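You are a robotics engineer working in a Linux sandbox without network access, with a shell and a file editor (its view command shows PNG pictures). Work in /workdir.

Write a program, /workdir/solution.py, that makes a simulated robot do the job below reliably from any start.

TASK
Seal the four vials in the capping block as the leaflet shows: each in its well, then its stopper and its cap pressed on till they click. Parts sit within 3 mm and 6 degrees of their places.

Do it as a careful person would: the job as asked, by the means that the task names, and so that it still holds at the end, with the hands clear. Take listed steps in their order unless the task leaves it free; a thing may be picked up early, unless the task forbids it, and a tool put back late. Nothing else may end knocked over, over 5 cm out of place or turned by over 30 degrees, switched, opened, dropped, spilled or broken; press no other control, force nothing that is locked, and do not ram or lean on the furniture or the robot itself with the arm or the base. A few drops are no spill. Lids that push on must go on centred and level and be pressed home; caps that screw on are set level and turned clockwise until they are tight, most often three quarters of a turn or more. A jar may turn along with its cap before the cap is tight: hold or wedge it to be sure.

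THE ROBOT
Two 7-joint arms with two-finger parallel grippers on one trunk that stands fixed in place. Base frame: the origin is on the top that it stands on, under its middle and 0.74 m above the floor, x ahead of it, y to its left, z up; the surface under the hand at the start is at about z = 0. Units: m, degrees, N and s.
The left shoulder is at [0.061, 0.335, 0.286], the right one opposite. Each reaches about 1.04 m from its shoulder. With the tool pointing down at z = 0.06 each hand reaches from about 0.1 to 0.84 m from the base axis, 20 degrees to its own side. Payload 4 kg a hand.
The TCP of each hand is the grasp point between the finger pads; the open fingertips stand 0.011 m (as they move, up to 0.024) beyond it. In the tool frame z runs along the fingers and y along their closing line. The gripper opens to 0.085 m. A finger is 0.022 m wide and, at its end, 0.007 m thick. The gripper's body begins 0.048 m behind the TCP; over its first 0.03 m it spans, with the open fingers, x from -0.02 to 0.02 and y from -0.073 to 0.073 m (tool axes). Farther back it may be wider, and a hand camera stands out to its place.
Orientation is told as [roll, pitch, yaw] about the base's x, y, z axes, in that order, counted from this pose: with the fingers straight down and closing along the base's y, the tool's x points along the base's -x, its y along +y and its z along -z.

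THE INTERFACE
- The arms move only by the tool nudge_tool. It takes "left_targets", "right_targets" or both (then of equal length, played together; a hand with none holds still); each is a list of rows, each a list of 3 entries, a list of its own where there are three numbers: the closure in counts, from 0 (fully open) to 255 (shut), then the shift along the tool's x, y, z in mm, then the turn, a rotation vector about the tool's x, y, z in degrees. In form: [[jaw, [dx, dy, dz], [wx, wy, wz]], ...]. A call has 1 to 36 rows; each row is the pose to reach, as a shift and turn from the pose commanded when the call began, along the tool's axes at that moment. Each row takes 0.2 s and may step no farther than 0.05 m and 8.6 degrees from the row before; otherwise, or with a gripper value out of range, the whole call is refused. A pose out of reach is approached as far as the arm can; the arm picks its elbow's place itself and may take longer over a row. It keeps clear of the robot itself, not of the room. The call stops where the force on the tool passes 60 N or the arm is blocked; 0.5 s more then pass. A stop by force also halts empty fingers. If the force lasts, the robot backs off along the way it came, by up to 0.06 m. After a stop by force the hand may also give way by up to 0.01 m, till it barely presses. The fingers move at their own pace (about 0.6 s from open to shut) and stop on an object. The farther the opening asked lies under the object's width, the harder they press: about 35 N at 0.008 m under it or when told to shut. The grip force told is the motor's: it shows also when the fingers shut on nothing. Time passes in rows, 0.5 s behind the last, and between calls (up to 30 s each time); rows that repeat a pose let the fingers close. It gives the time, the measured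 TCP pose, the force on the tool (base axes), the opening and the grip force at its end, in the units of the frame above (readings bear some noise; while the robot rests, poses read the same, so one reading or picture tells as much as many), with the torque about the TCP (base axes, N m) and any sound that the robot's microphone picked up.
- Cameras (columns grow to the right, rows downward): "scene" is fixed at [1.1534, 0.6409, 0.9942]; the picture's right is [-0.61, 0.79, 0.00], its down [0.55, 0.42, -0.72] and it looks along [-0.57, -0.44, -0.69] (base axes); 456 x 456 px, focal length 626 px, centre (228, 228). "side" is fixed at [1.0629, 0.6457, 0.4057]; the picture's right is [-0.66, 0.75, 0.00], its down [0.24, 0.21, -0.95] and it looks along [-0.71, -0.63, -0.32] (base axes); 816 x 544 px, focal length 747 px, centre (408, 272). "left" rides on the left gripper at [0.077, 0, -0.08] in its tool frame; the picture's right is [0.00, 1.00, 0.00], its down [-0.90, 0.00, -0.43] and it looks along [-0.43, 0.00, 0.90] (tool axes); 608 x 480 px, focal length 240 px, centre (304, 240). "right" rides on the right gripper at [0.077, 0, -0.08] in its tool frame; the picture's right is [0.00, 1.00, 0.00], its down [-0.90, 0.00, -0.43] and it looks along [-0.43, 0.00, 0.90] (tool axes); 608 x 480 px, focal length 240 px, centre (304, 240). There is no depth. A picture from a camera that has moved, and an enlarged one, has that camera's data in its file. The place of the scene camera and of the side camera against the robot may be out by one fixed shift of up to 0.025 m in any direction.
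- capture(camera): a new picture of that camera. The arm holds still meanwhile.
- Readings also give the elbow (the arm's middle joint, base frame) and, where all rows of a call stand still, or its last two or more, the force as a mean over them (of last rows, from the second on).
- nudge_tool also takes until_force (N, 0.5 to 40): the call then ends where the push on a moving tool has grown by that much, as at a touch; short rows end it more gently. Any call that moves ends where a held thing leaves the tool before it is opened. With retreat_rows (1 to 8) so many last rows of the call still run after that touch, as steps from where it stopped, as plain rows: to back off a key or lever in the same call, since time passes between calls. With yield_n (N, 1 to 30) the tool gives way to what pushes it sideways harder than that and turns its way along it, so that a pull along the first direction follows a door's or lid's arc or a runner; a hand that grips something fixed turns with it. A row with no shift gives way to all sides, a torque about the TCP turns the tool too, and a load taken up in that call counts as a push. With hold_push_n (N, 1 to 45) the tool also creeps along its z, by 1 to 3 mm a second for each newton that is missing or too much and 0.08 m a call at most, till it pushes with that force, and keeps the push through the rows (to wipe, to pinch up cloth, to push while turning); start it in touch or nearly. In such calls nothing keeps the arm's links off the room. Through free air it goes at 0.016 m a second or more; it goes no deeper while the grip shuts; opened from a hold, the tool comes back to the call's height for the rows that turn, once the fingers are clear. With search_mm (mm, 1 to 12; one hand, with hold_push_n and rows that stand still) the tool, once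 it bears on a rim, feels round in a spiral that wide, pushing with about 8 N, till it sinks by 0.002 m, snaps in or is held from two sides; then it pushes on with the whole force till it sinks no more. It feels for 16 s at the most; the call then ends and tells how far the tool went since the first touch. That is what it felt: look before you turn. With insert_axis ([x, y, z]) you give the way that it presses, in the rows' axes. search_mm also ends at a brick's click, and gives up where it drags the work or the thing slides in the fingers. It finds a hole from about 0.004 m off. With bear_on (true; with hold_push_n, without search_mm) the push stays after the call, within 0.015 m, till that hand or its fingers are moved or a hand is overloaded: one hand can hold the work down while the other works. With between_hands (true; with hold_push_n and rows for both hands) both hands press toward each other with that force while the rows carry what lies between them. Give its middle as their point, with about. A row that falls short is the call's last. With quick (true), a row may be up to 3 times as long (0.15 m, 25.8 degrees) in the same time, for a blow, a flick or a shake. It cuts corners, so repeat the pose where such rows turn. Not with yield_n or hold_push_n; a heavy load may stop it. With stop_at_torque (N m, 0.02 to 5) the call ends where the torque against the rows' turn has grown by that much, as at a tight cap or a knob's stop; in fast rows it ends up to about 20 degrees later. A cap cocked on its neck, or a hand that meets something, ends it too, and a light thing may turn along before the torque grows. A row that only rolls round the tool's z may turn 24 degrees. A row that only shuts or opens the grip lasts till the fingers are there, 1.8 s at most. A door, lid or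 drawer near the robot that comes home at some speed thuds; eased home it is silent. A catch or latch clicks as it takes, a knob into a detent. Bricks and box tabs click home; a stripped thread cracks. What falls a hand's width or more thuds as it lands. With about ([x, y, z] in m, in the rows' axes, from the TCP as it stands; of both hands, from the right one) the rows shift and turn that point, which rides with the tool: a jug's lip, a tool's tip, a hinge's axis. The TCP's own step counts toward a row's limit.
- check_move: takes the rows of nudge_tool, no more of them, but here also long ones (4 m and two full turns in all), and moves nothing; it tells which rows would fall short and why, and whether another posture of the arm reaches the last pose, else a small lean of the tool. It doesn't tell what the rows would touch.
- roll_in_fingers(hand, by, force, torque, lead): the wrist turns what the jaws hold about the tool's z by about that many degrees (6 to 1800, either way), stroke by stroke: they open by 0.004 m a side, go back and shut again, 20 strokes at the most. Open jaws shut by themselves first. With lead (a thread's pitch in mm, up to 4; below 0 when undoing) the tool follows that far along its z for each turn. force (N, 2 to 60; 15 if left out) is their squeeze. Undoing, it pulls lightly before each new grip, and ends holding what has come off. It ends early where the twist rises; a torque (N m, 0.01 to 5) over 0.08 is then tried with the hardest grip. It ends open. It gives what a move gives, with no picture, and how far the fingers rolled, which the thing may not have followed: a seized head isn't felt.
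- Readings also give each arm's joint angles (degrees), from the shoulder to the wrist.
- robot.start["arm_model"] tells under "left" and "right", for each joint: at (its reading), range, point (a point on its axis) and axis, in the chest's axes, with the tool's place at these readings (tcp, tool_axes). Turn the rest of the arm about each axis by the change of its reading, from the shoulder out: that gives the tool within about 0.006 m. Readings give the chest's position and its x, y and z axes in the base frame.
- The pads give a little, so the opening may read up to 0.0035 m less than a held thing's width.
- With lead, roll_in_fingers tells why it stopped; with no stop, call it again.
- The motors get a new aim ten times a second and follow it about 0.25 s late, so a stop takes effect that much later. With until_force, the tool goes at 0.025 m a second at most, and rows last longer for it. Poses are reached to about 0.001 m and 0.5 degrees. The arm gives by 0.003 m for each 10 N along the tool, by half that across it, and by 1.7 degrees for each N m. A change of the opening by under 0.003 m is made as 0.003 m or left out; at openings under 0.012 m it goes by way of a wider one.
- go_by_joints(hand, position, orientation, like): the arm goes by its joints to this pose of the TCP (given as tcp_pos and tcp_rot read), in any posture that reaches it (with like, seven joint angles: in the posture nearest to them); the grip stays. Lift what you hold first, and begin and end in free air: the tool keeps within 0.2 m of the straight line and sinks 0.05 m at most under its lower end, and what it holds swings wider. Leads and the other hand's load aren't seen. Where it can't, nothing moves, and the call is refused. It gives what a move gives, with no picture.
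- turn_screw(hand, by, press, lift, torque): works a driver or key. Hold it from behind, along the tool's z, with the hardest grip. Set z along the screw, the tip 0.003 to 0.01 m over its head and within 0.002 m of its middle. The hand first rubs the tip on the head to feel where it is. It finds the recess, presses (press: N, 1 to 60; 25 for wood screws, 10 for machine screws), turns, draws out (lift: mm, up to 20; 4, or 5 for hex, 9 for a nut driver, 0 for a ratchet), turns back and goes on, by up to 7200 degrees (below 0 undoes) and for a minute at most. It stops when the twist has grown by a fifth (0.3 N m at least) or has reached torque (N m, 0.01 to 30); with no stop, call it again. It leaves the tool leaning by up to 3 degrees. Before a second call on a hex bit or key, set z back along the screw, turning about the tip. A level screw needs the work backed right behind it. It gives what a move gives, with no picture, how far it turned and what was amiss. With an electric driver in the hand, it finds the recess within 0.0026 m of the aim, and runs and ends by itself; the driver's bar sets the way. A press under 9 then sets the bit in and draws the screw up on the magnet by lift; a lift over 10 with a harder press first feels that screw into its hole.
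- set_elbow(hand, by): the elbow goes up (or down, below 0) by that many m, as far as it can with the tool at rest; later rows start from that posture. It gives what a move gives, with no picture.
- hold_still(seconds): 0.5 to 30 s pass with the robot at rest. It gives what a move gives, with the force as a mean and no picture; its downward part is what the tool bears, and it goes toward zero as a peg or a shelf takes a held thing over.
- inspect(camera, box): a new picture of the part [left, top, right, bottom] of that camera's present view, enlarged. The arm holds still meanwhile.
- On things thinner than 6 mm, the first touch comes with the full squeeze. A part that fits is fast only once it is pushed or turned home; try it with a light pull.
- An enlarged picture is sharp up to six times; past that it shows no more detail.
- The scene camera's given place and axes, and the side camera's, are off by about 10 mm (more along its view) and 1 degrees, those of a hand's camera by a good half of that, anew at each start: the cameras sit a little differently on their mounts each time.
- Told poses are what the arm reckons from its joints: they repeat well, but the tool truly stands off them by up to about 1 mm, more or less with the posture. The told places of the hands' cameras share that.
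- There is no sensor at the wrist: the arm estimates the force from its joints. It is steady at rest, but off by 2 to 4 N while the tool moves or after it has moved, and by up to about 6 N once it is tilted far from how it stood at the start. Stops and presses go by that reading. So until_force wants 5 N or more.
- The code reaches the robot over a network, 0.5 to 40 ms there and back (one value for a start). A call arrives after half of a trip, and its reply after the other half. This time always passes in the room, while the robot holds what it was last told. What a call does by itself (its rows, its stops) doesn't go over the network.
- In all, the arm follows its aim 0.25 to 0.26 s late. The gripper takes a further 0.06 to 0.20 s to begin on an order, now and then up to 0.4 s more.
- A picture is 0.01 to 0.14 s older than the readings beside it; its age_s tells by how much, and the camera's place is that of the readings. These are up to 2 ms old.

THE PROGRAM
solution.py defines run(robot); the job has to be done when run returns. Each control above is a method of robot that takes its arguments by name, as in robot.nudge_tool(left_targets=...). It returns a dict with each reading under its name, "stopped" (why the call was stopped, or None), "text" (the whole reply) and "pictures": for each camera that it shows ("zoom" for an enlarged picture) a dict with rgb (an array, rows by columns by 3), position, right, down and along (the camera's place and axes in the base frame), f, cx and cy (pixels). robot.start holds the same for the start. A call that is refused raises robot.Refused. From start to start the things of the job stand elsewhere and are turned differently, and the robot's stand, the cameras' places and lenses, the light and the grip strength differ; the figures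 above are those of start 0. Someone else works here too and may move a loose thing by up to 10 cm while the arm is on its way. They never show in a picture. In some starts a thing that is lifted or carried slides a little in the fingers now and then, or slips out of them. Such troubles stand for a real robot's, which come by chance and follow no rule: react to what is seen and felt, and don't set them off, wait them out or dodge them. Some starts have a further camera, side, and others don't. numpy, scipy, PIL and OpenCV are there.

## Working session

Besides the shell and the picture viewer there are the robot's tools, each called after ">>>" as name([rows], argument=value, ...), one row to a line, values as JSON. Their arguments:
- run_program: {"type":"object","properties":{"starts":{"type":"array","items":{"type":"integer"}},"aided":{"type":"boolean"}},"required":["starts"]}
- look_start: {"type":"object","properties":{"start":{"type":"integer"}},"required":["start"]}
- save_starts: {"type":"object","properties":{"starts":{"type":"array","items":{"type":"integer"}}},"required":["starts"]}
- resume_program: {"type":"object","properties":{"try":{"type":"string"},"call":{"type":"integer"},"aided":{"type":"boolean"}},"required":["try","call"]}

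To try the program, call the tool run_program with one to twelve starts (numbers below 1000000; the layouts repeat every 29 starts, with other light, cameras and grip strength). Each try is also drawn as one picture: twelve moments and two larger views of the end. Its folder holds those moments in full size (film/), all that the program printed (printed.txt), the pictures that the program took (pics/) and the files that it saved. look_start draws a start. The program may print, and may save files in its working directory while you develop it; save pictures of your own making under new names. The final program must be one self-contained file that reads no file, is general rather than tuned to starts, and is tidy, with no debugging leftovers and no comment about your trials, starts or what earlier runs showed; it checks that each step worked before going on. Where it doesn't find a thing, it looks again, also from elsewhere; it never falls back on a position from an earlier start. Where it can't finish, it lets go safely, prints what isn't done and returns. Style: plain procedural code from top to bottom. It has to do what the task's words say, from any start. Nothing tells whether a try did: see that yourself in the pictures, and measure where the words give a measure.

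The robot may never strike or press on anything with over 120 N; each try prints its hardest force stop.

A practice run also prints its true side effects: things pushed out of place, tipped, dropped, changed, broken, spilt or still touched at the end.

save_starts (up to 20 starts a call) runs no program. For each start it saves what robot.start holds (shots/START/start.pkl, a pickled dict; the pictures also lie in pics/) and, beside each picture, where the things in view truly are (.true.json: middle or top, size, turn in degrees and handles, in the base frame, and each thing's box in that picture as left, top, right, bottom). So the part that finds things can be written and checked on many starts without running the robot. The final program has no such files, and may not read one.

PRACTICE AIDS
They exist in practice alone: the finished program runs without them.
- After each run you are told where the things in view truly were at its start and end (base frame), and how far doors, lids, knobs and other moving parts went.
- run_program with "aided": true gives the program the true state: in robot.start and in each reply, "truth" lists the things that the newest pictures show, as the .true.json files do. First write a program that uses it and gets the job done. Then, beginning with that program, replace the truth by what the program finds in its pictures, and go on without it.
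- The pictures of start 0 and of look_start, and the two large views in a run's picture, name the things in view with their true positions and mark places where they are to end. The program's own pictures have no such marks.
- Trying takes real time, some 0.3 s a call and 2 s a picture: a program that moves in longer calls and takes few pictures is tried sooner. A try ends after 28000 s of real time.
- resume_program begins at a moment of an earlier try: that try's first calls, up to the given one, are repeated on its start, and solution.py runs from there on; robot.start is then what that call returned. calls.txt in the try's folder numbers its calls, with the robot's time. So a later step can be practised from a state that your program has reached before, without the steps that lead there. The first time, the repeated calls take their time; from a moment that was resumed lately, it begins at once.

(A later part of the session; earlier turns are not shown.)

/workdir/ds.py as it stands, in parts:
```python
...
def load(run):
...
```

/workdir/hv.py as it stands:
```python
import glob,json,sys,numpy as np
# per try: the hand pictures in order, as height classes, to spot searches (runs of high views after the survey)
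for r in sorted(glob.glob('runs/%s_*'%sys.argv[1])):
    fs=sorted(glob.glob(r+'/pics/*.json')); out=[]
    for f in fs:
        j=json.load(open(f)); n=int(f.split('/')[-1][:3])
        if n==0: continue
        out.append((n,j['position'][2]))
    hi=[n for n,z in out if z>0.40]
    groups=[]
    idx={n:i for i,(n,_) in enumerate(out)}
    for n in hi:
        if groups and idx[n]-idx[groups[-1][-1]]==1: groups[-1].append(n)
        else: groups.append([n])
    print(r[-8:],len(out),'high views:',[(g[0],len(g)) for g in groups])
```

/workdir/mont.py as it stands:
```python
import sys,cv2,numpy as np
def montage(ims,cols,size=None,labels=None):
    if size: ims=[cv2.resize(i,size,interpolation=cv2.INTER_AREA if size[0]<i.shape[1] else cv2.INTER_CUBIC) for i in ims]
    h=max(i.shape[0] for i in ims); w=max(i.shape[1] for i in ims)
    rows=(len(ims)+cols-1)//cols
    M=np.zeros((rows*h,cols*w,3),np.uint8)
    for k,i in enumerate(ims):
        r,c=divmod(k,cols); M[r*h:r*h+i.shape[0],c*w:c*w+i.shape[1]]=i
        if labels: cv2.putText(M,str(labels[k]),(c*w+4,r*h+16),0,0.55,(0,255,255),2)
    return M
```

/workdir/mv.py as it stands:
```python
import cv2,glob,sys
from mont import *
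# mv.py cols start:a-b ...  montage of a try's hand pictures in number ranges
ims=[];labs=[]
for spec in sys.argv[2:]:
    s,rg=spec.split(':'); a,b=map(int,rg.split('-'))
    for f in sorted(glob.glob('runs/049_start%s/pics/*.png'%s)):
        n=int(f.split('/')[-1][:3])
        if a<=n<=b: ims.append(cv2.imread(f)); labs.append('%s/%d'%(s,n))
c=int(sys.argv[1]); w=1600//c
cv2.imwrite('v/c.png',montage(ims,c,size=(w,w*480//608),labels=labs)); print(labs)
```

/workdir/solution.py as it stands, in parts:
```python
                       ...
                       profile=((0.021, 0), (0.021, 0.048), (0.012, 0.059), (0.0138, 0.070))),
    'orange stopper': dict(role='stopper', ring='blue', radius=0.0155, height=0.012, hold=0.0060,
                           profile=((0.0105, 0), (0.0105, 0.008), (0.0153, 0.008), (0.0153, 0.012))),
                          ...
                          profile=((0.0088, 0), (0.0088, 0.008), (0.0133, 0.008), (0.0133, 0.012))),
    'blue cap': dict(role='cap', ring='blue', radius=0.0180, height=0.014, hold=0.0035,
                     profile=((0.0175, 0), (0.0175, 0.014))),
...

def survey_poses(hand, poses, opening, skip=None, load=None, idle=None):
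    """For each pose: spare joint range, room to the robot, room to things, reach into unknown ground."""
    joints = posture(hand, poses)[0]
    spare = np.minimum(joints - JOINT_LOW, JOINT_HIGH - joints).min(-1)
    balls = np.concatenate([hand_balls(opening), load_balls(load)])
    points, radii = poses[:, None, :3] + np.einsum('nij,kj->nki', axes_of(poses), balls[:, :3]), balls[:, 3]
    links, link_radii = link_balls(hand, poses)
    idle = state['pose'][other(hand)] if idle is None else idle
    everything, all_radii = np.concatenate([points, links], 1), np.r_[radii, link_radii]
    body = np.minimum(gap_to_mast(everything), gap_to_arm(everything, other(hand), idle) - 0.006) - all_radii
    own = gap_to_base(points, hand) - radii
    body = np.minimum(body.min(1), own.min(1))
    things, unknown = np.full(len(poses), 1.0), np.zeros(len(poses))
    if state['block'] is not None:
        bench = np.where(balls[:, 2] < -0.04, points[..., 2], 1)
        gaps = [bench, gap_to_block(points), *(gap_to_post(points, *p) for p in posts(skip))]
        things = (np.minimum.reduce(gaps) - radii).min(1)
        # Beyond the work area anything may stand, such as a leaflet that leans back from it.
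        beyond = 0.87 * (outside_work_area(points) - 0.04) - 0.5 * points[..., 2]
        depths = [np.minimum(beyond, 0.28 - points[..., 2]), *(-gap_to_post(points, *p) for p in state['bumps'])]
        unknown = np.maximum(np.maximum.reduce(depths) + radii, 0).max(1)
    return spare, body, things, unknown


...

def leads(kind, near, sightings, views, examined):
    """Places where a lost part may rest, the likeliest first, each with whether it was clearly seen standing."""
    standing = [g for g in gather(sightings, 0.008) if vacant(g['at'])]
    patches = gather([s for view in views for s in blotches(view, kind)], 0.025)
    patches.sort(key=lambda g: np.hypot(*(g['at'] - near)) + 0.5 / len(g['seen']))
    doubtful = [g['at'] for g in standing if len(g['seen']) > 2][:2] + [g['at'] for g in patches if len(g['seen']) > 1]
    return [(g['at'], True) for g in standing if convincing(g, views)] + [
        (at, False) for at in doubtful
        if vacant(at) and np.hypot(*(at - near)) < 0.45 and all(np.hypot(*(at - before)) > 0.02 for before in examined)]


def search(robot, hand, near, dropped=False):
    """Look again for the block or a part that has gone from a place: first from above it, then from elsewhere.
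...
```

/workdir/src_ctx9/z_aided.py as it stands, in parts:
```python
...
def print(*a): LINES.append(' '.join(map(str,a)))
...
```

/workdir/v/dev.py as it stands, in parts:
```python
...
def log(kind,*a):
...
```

View /workdir/v/c.png

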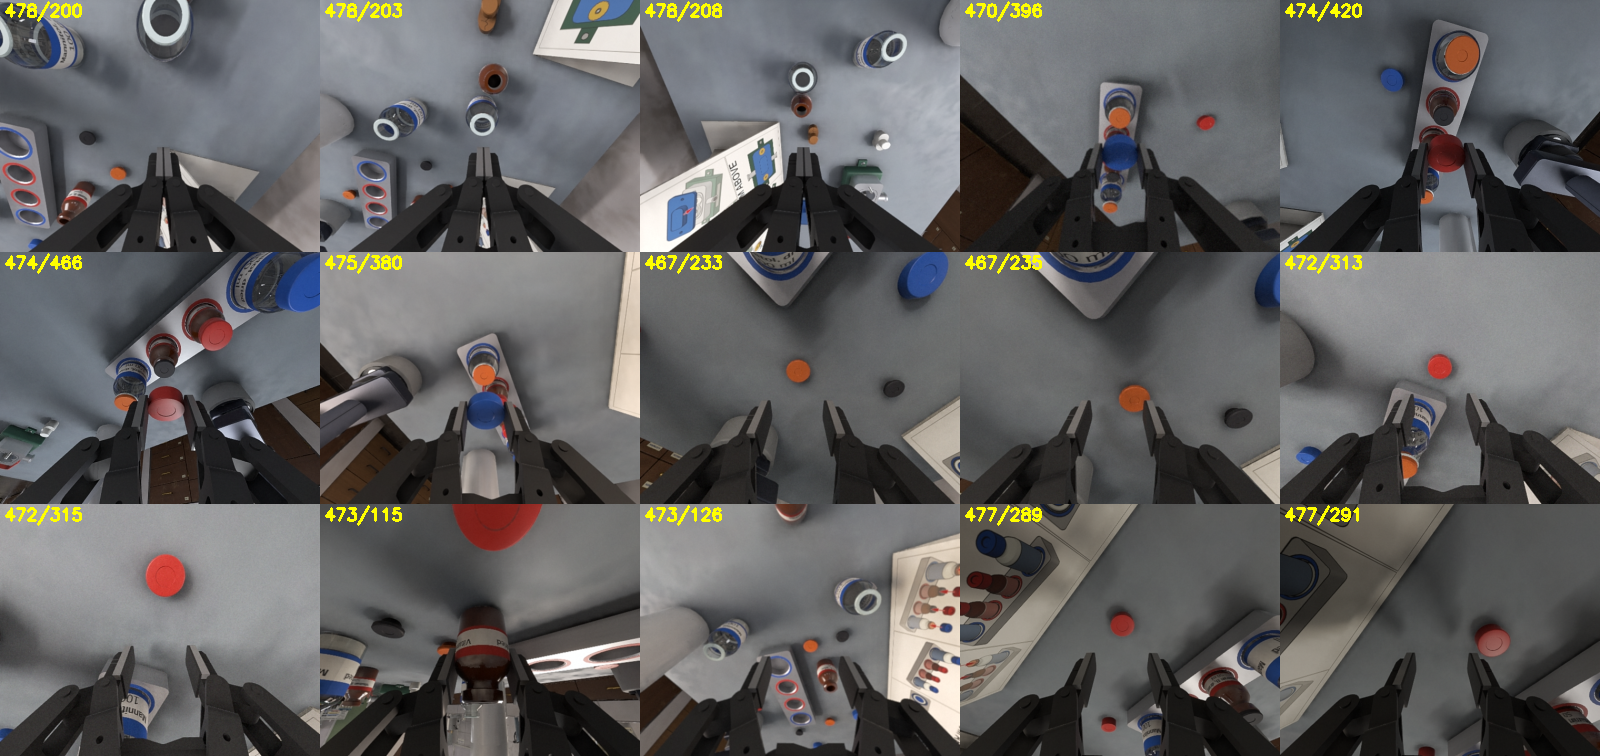

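>>> run_program(starts=[479,480,481,482,483,484,485,486,487,488,489,490])

```text
start 479: the program ran to its end; ended at 552 s after 474 calls; force stops 0; side effects: none; picture: runs/050_start479/film.png
truly, at the start (base frame, m): vial capping block middle [0.225, -0.405, 0.013], turned -83.0 degrees; large clear vial middle [0.336, -0.248, 0.044], turned -28.0 degrees; small amber vial middle [0.248, -0.093, 0.035], turned -51.0 degrees; small amber vial middle [0.142, -0.096, 0.035], turned 112.0 degrees; large clear vial middle [0.382, -0.362, 0.044], turned 141.0 degrees; orange vial stopper middle [0.374, -0.508, 0.006], turned 165.0 degrees; blue vial cap middle [0.327, -0.617, 0.007], turned 173.0 degrees; red vial cap middle [0.36, -0.455, 0.007], turned 179.0 degrees; black vial stopper middle [0.131, -0.802, 0.006], turned 24.0 degrees; red vial cap middle [0.149, -0.702, 0.007], turned 143.0 degrees; orange vial stopper middle [0.23, -0.651, 0.006], turned 29.0 degrees; blue vial cap middle [0.304, -0.775, 0.007], turned -88.0 degrees; vial sealing leaflet middle [0.556, -0.497, 0.133], turned -84.0 degrees; cracked brown pump rotor middle [0.37, 0.015, 0.018], turned -90.0 degrees; syrup pump leaflet middle [0.549, 0.195, 0.133], turned -90.0 degrees; white pump rotor middle [0.37, 0.105, 0.018], turned -90.0 degrees
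truly, at the end (base frame, m): vial capping block middle [0.225, -0.405, 0.013], turned -83.0 degrees; large clear vial middle [0.212, -0.303, 0.05], turned -43.0 degrees; small amber vial middle [0.23, -0.438, 0.041], turned -149.0 degrees; small amber vial middle [0.221, -0.372, 0.041], turned 105.0 degrees; large clear vial middle [0.239, -0.507, 0.05], turned 96.0 degrees; orange vial stopper middle [0.212, -0.303, 0.092], turned -129.0 degrees; blue vial cap middle [0.212, -0.303, 0.094], turned -134.0 degrees; black vial stopper middle [0.221, -0.372, 0.074], turned 16.0 degrees; red vial cap middle [0.221, -0.372, 0.076], turned -174.0 degrees; black vial stopper middle [0.23, -0.438, 0.074], turned 107.0 degrees; red vial cap middle [0.23, -0.438, 0.076], turned -180.0 degrees; orange vial stopper middle [0.239, -0.507, 0.092], turned 44.0 degrees; blue vial cap middle [0.239, -0.507, 0.094], turned -73.0 degrees; vial sealing leaflet middle [0.556, -0.497, 0.133], turned -84.0 degrees
All four vials are sealed.

start 480: the program ran to its end; ended at 379 s after 360 calls; force stops 0; side effects: none; picture: runs/050_start480/film.png
truly, at the start (base frame, m): vial capping block middle [0.363, 0.174, 0.013], turned -152.0 degrees; large clear vial middle [0.567, 0.065, 0.044], turned 115.0 degrees; small amber vial middle [0.598, -0.054, 0.035], turned 105.0 degrees; small amber vial middle [0.578, 0.187, 0.035], turned 65.0 degrees; large clear vial middle [0.663, 0.023, 0.044], turned -87.0 degrees; orange vial stopper middle [0.228, 0.036, 0.006], turned 67.0 degrees; blue vial cap middle [0.067, 0.155, 0.007], turned 139.0 degrees; black vial stopper middle [0.391, 0.023, 0.006], turned 144.0 degrees; red vial cap middle [0.084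, 0.083, 0.007], turned 86.0 degrees; black vial stopper middle [0.45, -0.028, 0.006], turned -45.0 degrees; red vial cap middle [0.12, 0.006, 0.007], turned -87.0 degrees; orange vial stopper middle [0.298, 0.018, 0.006], turned 2.0 degrees; blue vial cap middle [0.197, -0.07, 0.007], turned -165.0 degrees; vial sealing leaflet middle [0.431, -0.239, 0.133], turned -171.0 degrees
truly, at the end (base frame, m): vial capping block middle [0.363, 0.174, 0.013], turned -152.0 degrees; large clear vial middle [0.454, 0.221, 0.05], turned 122.0 degrees; small amber vial middle [0.393, 0.19, 0.041], turned 113.0 degrees; small amber vial middle [0.333, 0.159, 0.041], turned 50.0 degrees; large clear vial middle [0.273, 0.126, 0.05], turned -102.0 degrees; orange vial stopper middle [0.273, 0.126, 0.092], turned 83.0 degrees; blue vial cap middle [0.273, 0.126, 0.094], turned 116.0 degrees; black vial stopper middle [0.333, 0.159, 0.074], turned 151.0 degrees; red vial cap middle [0.333, 0.159, 0.076], turned 65.0 degrees; black vial stopper middle [0.393, 0.19, 0.074], turned -29.0 degrees; red vial cap middle [0.393, 0.19, 0.076], turned -103.0 degrees; orange vial stopper middle [0.454, 0.221, 0.092], turned 39.0 degrees; blue vial cap middle [0.455, 0.22, 0.096], turned -112.0 degrees
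All four vials are sealed.

start 481: the program ran to its end; ended at 820 s after 715 calls; force stops 0; side effects: none; picture: runs/050_start481/film.png
truly, at the start (base frame, m): vial capping block middle [0.397, 0.083, 0.013], turned -175.0 degrees; large clear vial middle [0.438, 0.254, 0.044], turned 95.0 degrees; small amber vial middle [0.571, -0.014, 0.035], turned 137.0 degrees; small amber vial middle [0.604, 0.172, 0.035], turned -173.0 degrees; large clear vial middle [0.773, 0.018, 0.044], turned -14.0 degrees; orange vial stopper middle [0.379, -0.047, 0.006], turned 118.0 degrees; blue vial cap middle [0.434, 0.183, 0.007], turned -95.0 degrees; black vial stopper middle [0.648, 0.099, 0.006], turned 142.0 degrees; red vial cap middle [0.322, 0.303, 0.007], turned 55.0 degrees; black vial stopper middle [0.155, 0.15, 0.006], turned -28.0 degrees; red vial cap middle [0.25, -0.018, 0.007], turned -90.0 degrees; orange vial stopper middle [0.453, -0.089, 0.006], turned -160.0 degrees; blue vial cap middle [0.095, 0.023, 0.007], turned -40.0 degrees; vial sealing leaflet middle [0.478, -0.24, 0.133], turned -179.0 degrees; cracked brown pump rotor middle [0.815, -0.07, 0.018], turned -180.0 degrees; white pump rotor middle [0.83, 0.1, 0.018], turned -180.0 degrees
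truly, at the end (base frame, m): vial capping block middle [0.397, 0.083, 0.013], turned -175.0 degrees; large clear vial middle [0.498, 0.091, 0.05], turned 79.0 degrees; small amber vial middle [0.431, 0.085, 0.041], turned 138.0 degrees; small amber vial middle [0.363, 0.079, 0.041], turned 164.0 degrees; large clear vial middle [0.295, 0.074, 0.05], turned -29.0 degrees; orange vial stopper middle [0.295, 0.074, 0.092], turned 118.0 degrees; blue vial cap middle [0.434, 0.183, 0.007], turned -95.0 degrees; black vial stopper middle [0.431, 0.085, 0.074], turned 126.0 degrees; red vial cap middle [0.322, 0.303, 0.007], turned 55.0 degrees; black vial stopper middle [0.252, -0.019, 0.02], turned -43.0 degrees; red vial cap middle [0.25, -0.018, 0.007], turned -90.0 degrees; orange vial stopper middle [0.498, 0.091, 0.092], turned -143.0 degrees; blue vial cap middle [0.095, 0.023, 0.007], turned -40.0 degrees
Stopped: not found: the black stopper
Not done in well 1: cap
Not done in well 2: cap
Not done in well 3: stopper, cap
Not done in well 4: cap

start 482: the program ran to its end; ended at 454 s after 415 calls; force stops 0; side effects: none; picture: runs/050_start482/film.png
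truly, at the start (base frame, m): vial capping block middle [0.209, 0.03, 0.013], turned -90.0 degrees; large clear vial middle [0.226, 0.285, 0.044], turned 169.0 degrees; small amber vial middle [0.028, 0.166, 0.035], turned 95.0 degrees; small amber vial middle [0.264, 0.364, 0.035], turned 27.0 degrees; large clear vial middle [0.321, 0.132, 0.044], turned -160.0 degrees; orange vial stopper middle [0.287, 0.035, 0.006], turned 84.0 degrees; blue vial cap middle [0.309, -0.18, 0.007], turned -45.0 degrees; black vial stopper middle [0.308, -0.034, 0.006], turned -128.0 degrees; red vial cap middle [0.097, 0.125, 0.007], turned 88.0 degrees; black vial stopper middle [0.339, 0.352, 0.006], turned 148.0 degrees; red vial cap middle [0.069, 0.06, 0.007], turned -5.0 degrees; orange vial stopper middle [0.355, 0.061, 0.006], turned 83.0 degrees; blue vial cap middle [0.015, -0.138, 0.007], turned -15.0 degrees; vial sealing leaflet middle [0.558, 0.113, 0.133], turned -84.0 degrees; cracked brown pump rotor middle [0.37, 0.515, 0.018], turned -90.0 degrees; white pump rotor middle [0.37, 0.605, 0.018], turned -90.0 degrees
truly, at the end (base frame, m): vial capping block middle [0.209, 0.03, 0.013], turned -90.0 degrees; large clear vial middle [0.208, 0.132, 0.05], turned 169.0 degrees; small amber vial middle [0.209, 0.065, 0.041], turned 46.0 degrees; small amber vial middle [0.209, -0.003, 0.041], turned -25.0 degrees; large clear vial middle [0.21, -0.072, 0.05], turned 170.0 degrees; orange vial stopper middle [0.21, -0.072, 0.092], turned 83.0 degrees; blue vial cap middle [0.208, 0.132, 0.094], turned -7.0 degrees; black vial stopper middle [0.209, 0.065, 0.074], turned -106.0 degrees; red vial cap middle [0.209, 0.065, 0.076], turned 73.0 degrees; black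 vial stopper middle [0.209, -0.003, 0.074], turned 162.0 degrees; red vial cap middle [0.209, -0.003, 0.076], turned -17.0 degrees; orange vial stopper middle [0.208, 0.132, 0.092], turned 108.0 degrees; blue vial cap middle [0.21, -0.072, 0.094], turned 8.0 degrees; syrup pump leaflet middle [0.549, 0.695, 0.133], turned -90.0 degrees; white pump rotor middle [0.37, 0.605, 0.018], turned -90.0 degrees; brass pump nut middle [0.37, 0.675, 0.007], turned 180.0 degrees
All four vials are sealed.

start 483: the program ran to its end; ended at 409 s after 383 calls; force stops 0; side effects: none; picture: runs/050_start483/film.png
truly, at the start (base frame, m): vial capping block middle [0.206, 0.043, 0.013], turned -92.0 degrees; large clear vial middle [0.194, 0.421, 0.044], turned -127.0 degrees; small amber vial middle [0.342, 0.173, 0.035], turned -23.0 degrees; small amber vial middle [0.231, 0.327, 0.035], turned 21.0 degrees; large clear vial middle [0.32, 0.333, 0.044], turned 81.0 degrees; orange vial stopper middle [0.078, 0.018, 0.006], turned 172.0 degrees; blue vial cap middle [0.336, 0.081, 0.007], turned 30.0 degrees; black vial stopper middle [0.35, -0.082, 0.006], turned -16.0 degrees; red vial cap middle [0.32, -0.154, 0.007], turned 142.0 degrees; black vial stopper middle [0.199, 0.237, 0.006], turned -78.0 degrees; red vial cap middle [0.047, -0.228, 0.007], turned -73.0 degrees; orange vial stopper middle [0.065, 0.171, 0.006], turned -126.0 degrees; blue vial cap middle [0.108, -0.164, 0.007], turned 56.0 degrees; vial sealing leaflet middle [0.529, 0.054, 0.133], turned -91.0 degrees; cracked brown pump rotor middle [0.37, 0.515, 0.018], turned -90.0 degrees; white pump rotor middle [0.37, 0.605, 0.018], turned -90.0 degrees
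truly, at the end (base frame, m): vial capping block middle [0.206, 0.043, 0.013], turned -92.0 degrees; large clear vial middle [0.202, -0.059, 0.05], turned -21.0 degrees; small amber vial middle [0.208, 0.077, 0.041], turned -15.0 degrees; small amber vial middle [0.205, 0.009, 0.041], turned 13.0 degrees; large clear vial middle [0.21, 0.146, 0.05], turned 88.0 degrees; orange vial stopper middle [0.21, 0.146, 0.092], turned -137.0 degrees; blue vial cap middle [0.21, 0.146, 0.094], turned 45.0 degrees; black vial stopper middle [0.205, 0.009, 0.074], turned 17.0 degrees; red vial cap middle [0.208, 0.077, 0.076], turned 179.0 degrees; black vial stopper middle [0.208, 0.077, 0.074], turned -85.0 degrees; red vial cap middle [0.205, 0.009, 0.076], turned -35.0 degrees; orange vial stopper middle [0.202, -0.059, 0.092], turned -156.0 degrees; blue vial cap middle [0.202, -0.059, 0.094], turned 71.0 degrees; syrup pump leaflet middle [0.549, 0.695, 0.133], turned -90.0 degrees; white pump rotor middle [0.37, 0.605, 0.018], turned -90.0 degrees; brass pump nut middle [0.37, 0.675, 0.007], turned 180.0 degrees
All four vials are sealed.

start 484: the program ran to its end; ended at 535 s after 445 calls; force stops 0; side effects: none; picture: runs/050_start484/film.png
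truly, at the start (base frame, m): vial capping block middle [0.237, -0.432, 0.013], turned -90.0 degrees; large clear vial middle [0.168, -0.043, 0.044], turned -100.0 degrees; small amber vial middle [0.341, -0.343, 0.035], turned 174.0 degrees; small amber vial middle [0.094, -0.238, 0.035], turned 124.0 degrees; large clear vial middle [0.307, -0.185, 0.044], turned 33.0 degrees; orange vial stopper middle [0.158, -0.337, 0.006], turned 110.0 degrees; blue vial cap middle [0.361, -0.446, 0.007], turned 65.0 degrees; black vial stopper middle [0.21, -0.126, 0.006], turned 108.0 degrees; red vial cap middle [0.167, -0.772, 0.007], turned 179.0 degrees; black vial stopper middle [0.122, -0.636, 0.006], turned -98.0 degrees; red vial cap middle [0.141, -0.425, 0.007], turned -168.0 degrees; orange vial stopper middle [0.219, -0.607, 0.006], turned -164.0 degrees; blue vial cap middle [0.072, -0.766, 0.007], turned -74.0 degrees; vial sealing leaflet middle [0.555, -0.506, 0.133], turned -83.0 degrees; cracked brown pump rotor middle [0.37, 0.015, 0.018], turned -90.0 degrees; white pump rotor middle [0.37, 0.105, 0.018], turned -90.0 degrees
truly, at the end (base frame, m): vial capping block middle [0.237, -0.432, 0.013], turned -90.0 degrees; large clear vial middle [0.238, -0.533, 0.05], turned 170.0 degrees; small amber vial middle [0.237, -0.398, 0.041], turned 159.0 degrees; small amber vial middle [0.237, -0.465, 0.041], turned 12.0 degrees; large clear vial middle [0.236, -0.33, 0.05], turned 26.0 degrees; orange vial stopper middle [0.236, -0.33, 0.092], turned 88.0 degrees; blue vial cap middle [0.236, -0.33, 0.094], turned 140.0 degrees; black vial stopper middle [0.237, -0.398, 0.074], turned 95.0 degrees; red vial cap middle [0.237, -0.398, 0.076], turned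 -83.0 degrees; black vial stopper middle [0.237, -0.465, 0.074], turned -61.0 degrees; red vial cap middle [0.237, -0.465, 0.076], turned -160.0 degrees; orange vial stopper middle [0.238, -0.533, 0.092], turned -150.0 degrees; blue vial cap middle [0.238, -0.533, 0.094], turned -37.0 degrees; vial sealing leaflet middle [0.555, -0.506, 0.133], turned -83.0 degrees
All four vials are sealed.

start 485: the program ran to its end; ended at 401 s after 361 calls; force stops 0; side effects: none; picture: runs/050_start485/film.png
truly, at the start (base frame, m): vial capping block middle [0.221, -0.033, 0.013], turned -86.0 degrees; large clear vial middle [0.158, 0.204, 0.044], turned -76.0 degrees; small amber vial middle [0.229, 0.326, 0.035], turned -148.0 degrees; small amber vial middle [0.323, 0.022, 0.035], turned -170.0 degrees; large clear vial middle [0.393, 0.31, 0.044], turned 16.0 degrees; orange vial stopper middle [0.412, 0.034, 0.006], turned 117.0 degrees; blue vial cap middle [0.318, -0.324, 0.007], turned -85.0 degrees; black vial stopper middle [0.336, -0.091, 0.006], turned 105.0 degrees; red vial cap middle [0.34, -0.199, 0.007], turned 95.0 degrees; black vial stopper middle [0.326, -0.043, 0.006], turned -176.0 degrees; red vial cap middle [-0.017, -0.154, 0.007], turned -171.0 degrees; orange vial stopper middle [0.199, -0.222, 0.006], turned -135.0 degrees; blue vial cap middle [0.173, -0.285, 0.007], turned 143.0 degrees; vial sealing leaflet middle [0.554, 0.008, 0.133], turned -87.0 degrees
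truly, at the end (base frame, m): vial capping block middle [0.221, -0.033, 0.013], turned -86.0 degrees; large clear vial middle [0.214, 0.069, 0.05], turned -91.0 degrees; small amber vial middle [0.219, 0.0, 0.041], turned -164.0 degrees; small amber vial middle [0.223, -0.067, 0.041], turned -162.0 degrees; large clear vial middle [0.228, -0.135, 0.05], turned -52.0 degrees; orange vial stopper middle [0.214, 0.069, 0.092], turned 139.0 degrees; blue vial cap middle [0.228, -0.135, 0.094], turned -85.0 degrees; black vial stopper middle [0.223, -0.067, 0.074], turned 119.0 degrees; red vial cap middle [0.223, -0.067, 0.076], turned 87.0 degrees; black vial stopper middle [0.219, 0.0, 0.074], turned -157.0 degrees; red vial cap middle [0.219, 0.0, 0.076], turned 166.0 degrees; orange vial stopper middle [0.228, -0.135, 0.092], turned -124.0 degrees; blue vial cap middle [0.214, 0.069, 0.094], turned -180.0 degrees; syrup pump leaflet middle [0.549, 0.595, 0.133], turned -90.0 degrees; brass pump nut middle [0.37, 0.635, 0.007], turned 180.0 degrees; brass pump nut middle [0.37, 0.575, 0.007], turned 180.0 degrees
All four vials are sealed.

start 486: the program ran to its end; ended at 398 s after 361 calls; force stops 0; side effects: none; picture: runs/050_start486/film.png
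truly, at the start (base frame, m): vial capping block middle [0.2, -0.025, 0.013], turned -90.0 degrees; large clear vial middle [0.348, 0.201, 0.044], turned -126.0 degrees; small amber vial middle [0.246, 0.22, 0.035], turned -127.0 degrees; small amber vial middle [0.289, 0.12, 0.035], turned 59.0 degrees; large clear vial middle [0.067, 0.216, 0.044], turned 8.0 degrees; orange vial stopper middle [0.258, -0.258, 0.006], turned -138.0 degrees; blue vial cap middle [0.363, -0.224, 0.007], turned 51.0 degrees; black vial stopper middle [0.12, -0.008, 0.006], turned 47.0 degrees; red vial cap middle [0.318, -0.056, 0.007], turned 121.0 degrees; black vial stopper middle [0.273, -0.13, 0.006], turned -1.0 degrees; red vial cap middle [0.005, -0.1, 0.007], turned -116.0 degrees; orange vial stopper middle [0.086, 0.112, 0.006], turned -175.0 degrees; blue vial cap middle [0.194, -0.373, 0.007], turned -166.0 degrees; vial sealing leaflet middle [0.545, -0.074, 0.133], turned -98.0 degrees
truly, at the end (base frame, m): vial capping block middle [0.2, -0.025, 0.013], turned -90.0 degrees; large clear vial middle [0.2, 0.076, 0.05], turned -119.0 degrees; small amber vial middle [0.2, -0.06, 0.041], turned -135.0 degrees; small amber vial middle [0.2, 0.009, 0.041], turned 52.0 degrees; large clear vial middle [0.201, -0.127, 0.05], turned -142.0 degrees; orange vial stopper middle [0.201, -0.127, 0.092], turned -140.0 degrees; blue vial cap middle [0.201, -0.127, 0.094], turned 36.0 degrees; black vial stopper middle [0.2, 0.009, 0.074], turned 33.0 degrees; red vial cap middle [0.2, -0.06, 0.076], turned 106.0 degrees; black vial stopper middle [0.2, -0.06, 0.074], turned -1.0 degrees; red vial cap middle [0.2, 0.009, 0.076], turned -86.0 degrees; orange vial stopper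 middle [0.2, 0.076, 0.092], turned 170.0 degrees; blue vial cap middle [0.2, 0.076, 0.094], turned 180.0 degrees; syrup pump leaflet middle [0.549, 0.595, 0.133], turned -90.0 degrees; brass pump nut middle [0.37, 0.635, 0.007], turned 180.0 degrees; brass pump nut middle [0.37, 0.575, 0.007], turned 180.0 degrees
All four vials are sealed.

start 487: the program ran to its end; ended at 415 s after 374 calls; force stops 0; side effects: none; picture: runs/050_start487/film.png
truly, at the start (base frame, m): vial capping block middle [0.205, -0.006, 0.013], turned -97.0 degrees; large clear vial middle [0.295, 0.198, 0.044], turned 139.0 degrees; small amber vial middle [0.072, 0.23, 0.035], turned 121.0 degrees; small amber vial middle [0.344, 0.03, 0.035], turned 17.0 degrees; large clear vial middle [0.087, 0.096, 0.044], turned -139.0 degrees; orange vial stopper middle [0.083, -0.112, 0.006], turned 125.0 degrees; blue vial cap middle [0.286, -0.409, 0.007], turned 59.0 degrees; black vial stopper middle [0.304, -0.187, 0.006], turned 93.0 degrees; red vial cap middle [0.385, -0.045, 0.007], turned -174.0 degrees; black vial stopper middle [0.332, -0.239, 0.006], turned 144.0 degrees; red vial cap middle [0.097, -0.031, 0.007], turned 106.0 degrees; orange vial stopper middle [0.322, -0.12, 0.006], turned 16.0 degrees; blue vial cap middle [0.121, -0.235, 0.007], turned -63.0 degrees; vial sealing leaflet middle [0.554, 0.006, 0.133], turned -82.0 degrees
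truly, at the end (base frame, m): vial capping block middle [0.205, -0.006, 0.013], turned -97.0 degrees; large clear vial middle [0.218, 0.096, 0.05], turned 140.0 degrees; small amber vial middle [0.201, -0.04, 0.041], turned -37.0 degrees; small amber vial middle [0.21, 0.028, 0.041], turned 31.0 degrees; large clear vial middle [0.193, -0.107, 0.05], turned -161.0 degrees; orange vial stopper middle [0.193, -0.107, 0.092], turned 140.0 degrees; blue vial cap middle [0.193, -0.108, 0.096], turned 83.0 degrees; black vial stopper middle [0.201, -0.04, 0.074], turned 83.0 degrees; red vial cap middle [0.201, -0.04, 0.076], turned 164.0 degrees; black vial stopper middle [0.21, 0.028, 0.074], turned -164.0 degrees; red vial cap middle [0.21, 0.028, 0.076], turned 143.0 degrees; orange vial stopper middle [0.218, 0.096, 0.092], turned 48.0 degrees; blue vial cap middle [0.218, 0.096, 0.094], turned -71.0 degrees; syrup pump leaflet middle [0.549, 0.595, 0.133], turned -90.0 degrees; brass pump nut middle [0.37, 0.635, 0.007], turned 180.0 degrees; white pump rotor middle [0.37, 0.505, 0.018], turned -90.0 degrees
All four vials are sealed.

start 488: the program ran to its end; ended at 362 s after 354 calls; force stops 0; side effects: none; picture: runs/050_start488/film.png
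truly, at the start (base frame, m): vial capping block middle [0.38, 0.108, 0.013], turned -178.0 degrees; large clear vial middle [0.475, -0.061, 0.044], turned -143.0 degrees; small amber vial middle [0.298, -0.03, 0.035], turned 89.0 degrees; small amber vial middle [0.702, -0.058, 0.035], turned -132.0 degrees; large clear vial middle [0.607, 0.238, 0.044], turned 85.0 degrees; orange vial stopper middle [0.558, 0.158, 0.006], turned 8.0 degrees; blue vial cap middle [0.087, 0.09, 0.007], turned -138.0 degrees; black vial stopper middle [0.508, 0.033, 0.006], turned 96.0 degrees; red vial cap middle [0.181, 0.205, 0.007], turned 137.0 degrees; black vial stopper middle [0.319, 0.202, 0.006], turned -125.0 degrees; red vial cap middle [0.231, -0.068, 0.007], turned 101.0 degrees; orange vial stopper middle [0.399, -0.038, 0.006], turned -103.0 degrees; blue vial cap middle [0.433, 0.026, 0.007], turned 74.0 degrees; vial sealing leaflet middle [0.411, -0.226, 0.133], turned 175.0 degrees
truly, at the end (base frame, m): vial capping block middle [0.38, 0.108, 0.013], turned -178.0 degrees; large clear vial middle [0.482, 0.112, 0.05], turned -127.0 degrees; small amber vial middle [0.414, 0.11, 0.041], turned 111.0 degrees; small amber vial middle [0.346, 0.108, 0.041], turned -116.0 degrees; large clear vial middle [0.278, 0.104, 0.05], turned 47.0 degrees; orange vial stopper middle [0.482, 0.112, 0.092], turned 10.0 degrees; blue vial cap middle [0.278, 0.104, 0.094], turned -161.0 degrees; black vial stopper middle [0.346, 0.108, 0.074], turned 101.0 degrees; red vial cap middle [0.414, 0.11, 0.076], turned 107.0 degrees; black vial stopper middle [0.414, 0.11, 0.074], turned -142.0 degrees; red vial cap middle [0.346, 0.108, 0.076], turned 101.0 degrees; orange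 vial stopper middle [0.278, 0.104, 0.092], turned -81.0 degrees; blue vial cap middle [0.482, 0.112, 0.094], turned 73.0 degrees
All four vials are sealed.

start 489: the program ran to its end; ended at 553 s after 430 calls; force stops 0; side effects: none; picture: runs/050_start489/film.png
truly, at the start (base frame, m): vial capping block middle [0.214, -0.416, 0.013], turned -87.0 degrees; large clear vial middle [0.213, -0.175, 0.044], turned 86.0 degrees; small amber vial middle [0.363, -0.326, 0.035], turned 149.0 degrees; small amber vial middle [0.099, -0.103, 0.035], turned 161.0 degrees; large clear vial middle [0.353, -0.253, 0.044], turned 3.0 degrees; orange vial stopper middle [0.084, -0.422, 0.006], turned 45.0 degrees; blue vial cap middle [0.109, -0.694, 0.007], turned -129.0 degrees; black vial stopper middle [-0.032, -0.323, 0.006], turned 166.0 degrees; red vial cap middle [0.361, -0.667, 0.007], turned 58.0 degrees; black vial stopper middle [0.171, -0.721, 0.006], turned -102.0 degrees; red vial cap middle [0.287, -0.651, 0.007], turned 34.0 degrees; orange vial stopper middle [0.204, -0.628, 0.006], turned -11.0 degrees; blue vial cap middle [0.23, -0.764, 0.007], turned 4.0 degrees; cracked brown pump rotor middle [0.37, 0.015, 0.018], turned -90.0 degrees; white pump rotor middle [0.37, 0.105, 0.018], turned -90.0 degrees; white pump rotor middle [0.2, 0.03, 0.018], turned -90.0 degrees
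truly, at the end (base frame, m): vial capping block middle [0.214, -0.416, 0.013], turned -87.0 degrees; large clear vial middle [0.209, -0.314, 0.05], turned 152.0 degrees; small amber vial middle [0.212, -0.382, 0.041], turned 111.0 degrees; small amber vial middle [0.216, -0.45, 0.041], turned 19.0 degrees; large clear vial middle [0.219, -0.518, 0.05], turned -42.0 degrees; orange vial stopper middle [0.209, -0.314, 0.092], turned 60.0 degrees; blue vial cap middle [0.209, -0.314, 0.094], turned -61.0 degrees; black vial stopper middle [0.212, -0.382, 0.074], turned 76.0 degrees; red vial cap middle [0.212, -0.382, 0.076], turned 133.0 degrees; black vial stopper middle [0.216, -0.45, 0.074], turned -72.0 degrees; red vial cap middle [0.216, -0.45, 0.076], turned 49.0 degrees; orange vial stopper middle [0.219, -0.518, 0.092], turned 4.0 degrees; blue vial cap middle [0.219, -0.518, 0.094], turned 26.0 degrees
All four vials are sealed.

start 490: the program ran to its end; ended at 392 s after 354 calls; force stops 0; side effects: none; picture: runs/050_start490/film.png
truly, at the start (base frame, m): vial capping block middle [0.2, -0.025, 0.013], turned -90.0 degrees; large clear vial middle [0.32, 0.163, 0.044], turned -138.0 degrees; small amber vial middle [0.198, 0.243, 0.035], turned -164.0 degrees; small amber vial middle [0.14, 0.17, 0.035], turned 141.0 degrees; large clear vial middle [0.347, 0.283, 0.044], turned -65.0 degrees; orange vial stopper middle [0.105, 0.076, 0.006], turned -84.0 degrees; blue vial cap middle [0.336, -0.131, 0.007], turned -40.0 degrees; black vial stopper middle [0.273, 0.311, 0.006], turned 120.0 degrees; red vial cap middle [0.384, 0.012, 0.007], turned 37.0 degrees; black vial stopper middle [0.126, -0.18, 0.006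], turned -68.0 degrees; red vial cap middle [0.054, -0.091, 0.007], turned 159.0 degrees; orange vial stopper middle [0.31, -0.039, 0.006], turned 145.0 degrees; blue vial cap middle [0.288, 0.035, 0.007], turned -155.0 degrees; vial sealing leaflet middle [0.536, -0.052, 0.133], turned -92.0 degrees; cracked brown pump rotor middle [0.37, 0.415, 0.018], turned -90.0 degrees
truly, at the end (base frame, m): vial capping block middle [0.2, -0.025, 0.013], turned -90.0 degrees; large clear vial middle [0.2, 0.077, 0.05], turned -130.0 degrees; small amber vial middle [0.2, 0.01, 0.041], turned -172.0 degrees; small amber vial middle [0.2, -0.059, 0.041], turned 119.0 degrees; large clear vial middle [0.2, -0.127, 0.05], turned -125.0 degrees; orange vial stopper middle [0.2, 0.077, 0.092], turned -91.0 degrees; blue vial cap middle [0.2, -0.127, 0.094], turned -55.0 degrees; black vial stopper middle [0.2, 0.01, 0.074], turned 113.0 degrees; red vial cap middle [0.2, 0.01, 0.076], turned 59.0 degrees; black vial stopper middle [0.2, -0.059, 0.074], turned -76.0 degrees; red vial cap middle [0.2, -0.059, 0.076], turned -178.0 degrees; orange vial stopper middle [0.2, -0.127, 0.092], turned 129.0 degrees; blue vial cap middle [0.2, 0.077, 0.094], turned -140.0 degrees; syrup pump leaflet middle [0.549, 0.595, 0.133], turned -90.0 degrees; blue pump cover middle [0.38, 0.745, 0.011], turned -90.0 degrees
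All four vials are sealed.
```

```bash
cd /workdir && sed -i 's/049_start/%s_start/; s/pics\/\*.png.%s))/pics\/*.png'"'"'%(os.environ.get("R","049"),s)))/; s/^import cv2,glob,sys/import cv2,glob,sys,os/' mv.py && python3 hv.py 050 && python3 - <<'E'
import glob,json,numpy as np
for f in sorted(glob.glob('/workdir/runs/050_start481/pics/*.json')):
    n=int(f.split('/')[-1][:3]); j=json.load(open(f))
    if 225<n<330: print(n,f.split('_')[-1][0],np.round(j['position'],2).tolist(),end='; ')
E
```

```text
start479 103 high views: [(15, 18)]
start480 84 high views: [(17, 12), (189, 2)]
start481 198 high views: [(14, 18), (128, 2), (148, 6), (355, 6), (418, 6), (470, 6), (532, 6), (586, 6), (645, 6), (709, 6)]
start482 94 high views: [(16, 18), (178, 2)]
start483 85 high views: [(15, 12)]
start484 98 high views: [(14, 18), (246, 2)]
start485 80 high views: [(14, 12), (222, 2)]
start486 82 high views: [(17, 18)]
start487 82 high views: [(15, 12), (335, 2)]
start488 82 high views: [(14, 12)]
start489 95 high views: [(14, 24)]
start490 77 high views: [(16, 12)]
226 l [0.57, 0.3, 0.12]; 231 l [0.57, 0.11, 0.25]; 235 l [0.59, 0.11, 0.13]; 241 l [0.8, 0.01, 0.26]; 243 l [0.83, -0.01, 0.22]; 247 l [0.83, -0.01, 0.16]; 251 l [0.31, 0.06, 0.28]; 256 l [0.34, 0.04, 0.16]; 262 l [0.51, -0.12, 0.17]; 264 l [0.52, -0.13, 0.13]; 267 l [0.52, -0.13, 0.11]; 272 l [0.56, 0.07, 0.25]; 285 l [0.71, 0.09, 0.17]; 288 l [0.72, 0.09, 0.13]; 291 l [0.72, 0.09, 0.11]; 295 l [0.49, 0.06, 0.23]; 299 l [0.5, 0.06, 0.18]; 301 l [0.5, 0.06, 0.18]; 303 l [0.5, 0.06, 0.18]; 314 l [0.43, -0.09, 0.17]; 316 l [0.44, -0.09, 0.13]; 319 l [0.44, -0.09, 0.11]; 323 l [0.35, 0.03, 0.25]; 
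```

```bash
cd /workdir && R=050 python3 mv.py 5 481:128-128 481:137-145 481:166-166 481:330-352 481:361-361 481:372-385
```

```text
['481/128', '481/138', '481/142', '481/341', '481/343', '481/346', '481/361', '481/373', '481/376', '481/381', '481/385']
```

View /workdir/v/c.png

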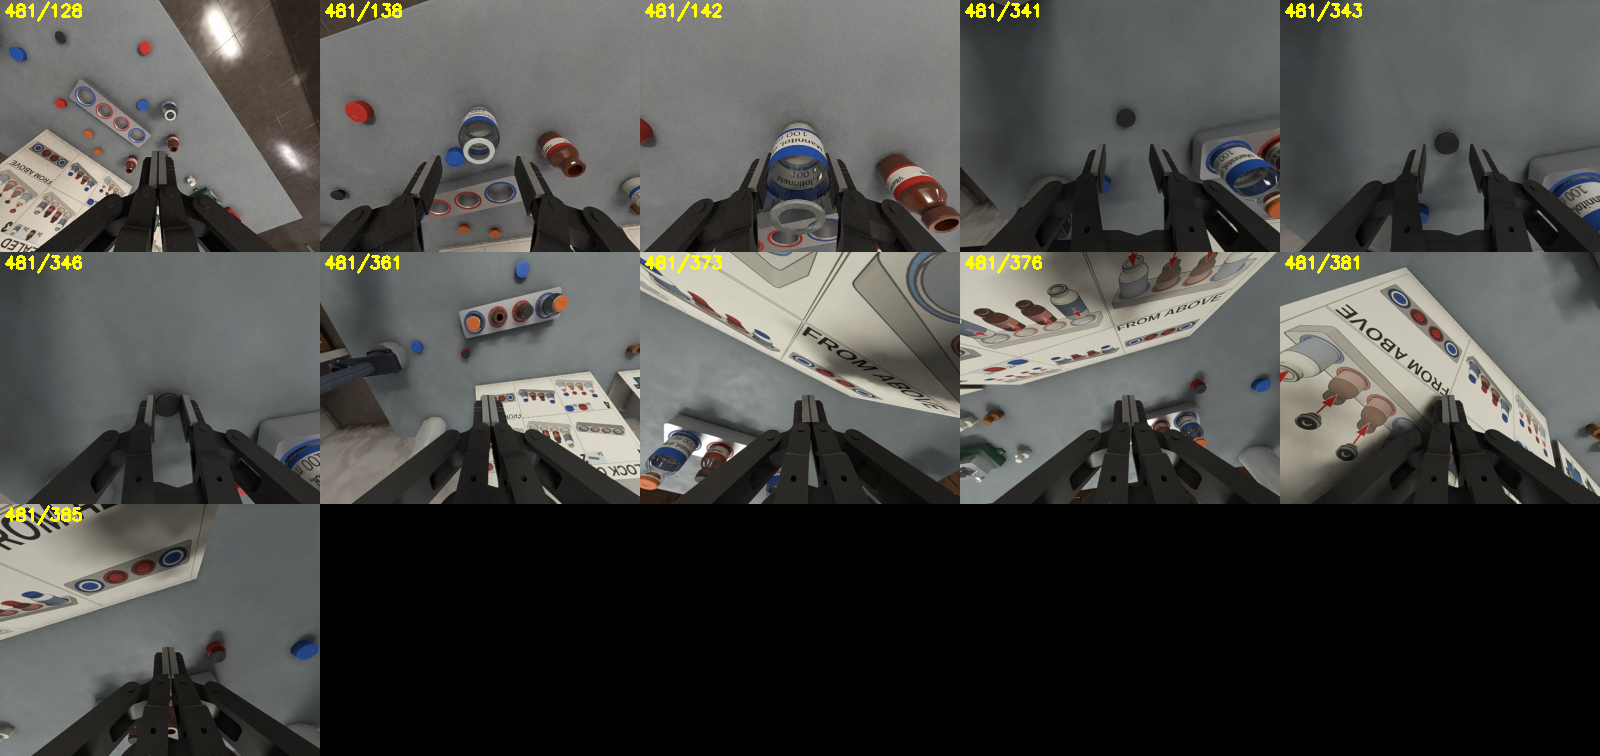

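```bash
cd /workdir && awk '$1>=305 && $1<=325' runs/050_start481/calls.txt | tr '\n' ';'; echo; python3 - <<'E'
import glob,re,pickle,numpy as np
NAME={'large clear vial':'clear vial','small amber vial':'amber vial','orange vial stopper':'orange stopper','black vial stopper':'black stopper','blue vial cap':'blue cap','red vial cap':'red cap'}
tot=0
for f in sorted(glob.glob('runs/0*/log.txt')):
    L=open(f).read().split('\n')
    if 'drill' in open(f.replace('log.txt','solution.py')).read() or 'def survey' not in open(f.replace('log.txt','solution.py')).read(): continue
    tot+=1; kind=None
    for i,l in enumerate(L):
        if l.startswith('  PLAN'): kind=' '.join(l.split()[1:3])
        if 'held thing left' in l:
            ex=next((x for x in L[i:] if 'examined' in x or x.startswith('  PLAN')),'')
            print(f[5:17],kind,re.sub(' +',' ',l)[:8],re.search(r'in row \d+',l).group(0),l.split()[2],'|',re.sub(' +',' ',ex)[20:95])
print(tot)
E
```

```text
305 327.9 s check_move;306 327.9 s capture;307 328.9 s nudge_tool;308 328.9 s capture;309 330.1 s nudge_tool;310 331.9 s nudge_tool;311 331.9 s capture;312 332.9 s nudge_tool;313 332.9 s check_move;314 336.6 s nudge_tool;315 337.6 s nudge_tool;316 338.5 s nudge_tool;317 338.5 s check_move;318 342.8 s nudge_tool;319 342.8 s capture;320 342.9 s check_move;321 345.0 s nudge_tool;322 345.0 s capture;323 345.1 s check_move;324 347.2 s nudge_tool;325 347.3 s capture;
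016_start2/l None  85.4 r  in row 4 n4 | 
021_start33/ clear vial  277.1 r in row 7 n16 | 
022_start54/ black stopper  246.2 r in row 2 n2 | .353 -0.254] 3 right 12 52.50 -7.50 1.40 [ 0.218 -0.518]
023_start0/l None  114.8 r in row 3 n11 | 
023_start0/l None  121.0 r in row 3 n20 | 
028_start54/ amber vial  296.0 l in row 5 n5 |  vial [ 0.365 -0.317] [ 0.366 -0.316] [0. 0. 1.] 0.67 True 3
028_start54/ black stopper  431.9 r in row 3 n3 |  [ 0.34 -0.44] 0 right -24 135.00 -180.00 2.28 [ 0.209 -0.314]
029_start62/ amber vial  175.7 l in row 5 n5 |  vial [ 0.187 -0.393] [ 0.189 -0.392] [0. 0. 1.] 0.61 True 1
029_start66/ clear vial  162.9 r in row 6 n6 |  vial [ 0.312 -0.012] [ 0.311 -0.012] [0. 0. 1.] 0.32 True 3
030_start100 amber vial  149.5 r in row 5 n5 |  vial [0.197 0.292] [0.199 0.292] [0. 0. 1.] 0.61 True 3
034_start170 blue cap  435.1 r in row 10 n10 | cap [ 0.226 -0.565] [ 0.229 -0.578] [0. 0. 1.] 0.94 False 3
034_start178 black stopper  631.3 r in row 7 n11 |  stopper [ 0.256 -0.681] [ 0.258 -0.682] [0. 0. 1.] 0.82 False 3
035_start265 black stopper  381.2 r in row 13 n13 |  stopper [ 0.423 -0.364] [ 0.422 -0.356] [0.988 0.156 0. ] 0.07 False 3
044_start435 clear vial  166.9 l in row 5 n6 |  vial [ 0.723 -0.033] [ 0.783 -0.059] [-0.7 -0.714 0. ] 0.03 True 3
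044_start435 clear vial  216.0 r in row 5 n6 |  vial [ 0.721 -0.036] [ 0.775 -0.016] [0.253 0.967 0. ] 0.09 True 3
044_start436 amber vial  153.4 l in row 5 n5 |  vial [0.425 0.195] [0.424 0.195] [0. 0. 1.] 0.69 True 3
044_start438 orange stopper  297.4 l in row 1 n5 | 32 -0.022] 0 left 0 0.00 15.00 0.36 [0.436 0.132]
045_start451 clear vial  133.4 l in row 5 n12 |  vial [0.701 0.004] [0.677 0.011] [ 0.949 -0.315 0. ] 0.89 False 3
120
```

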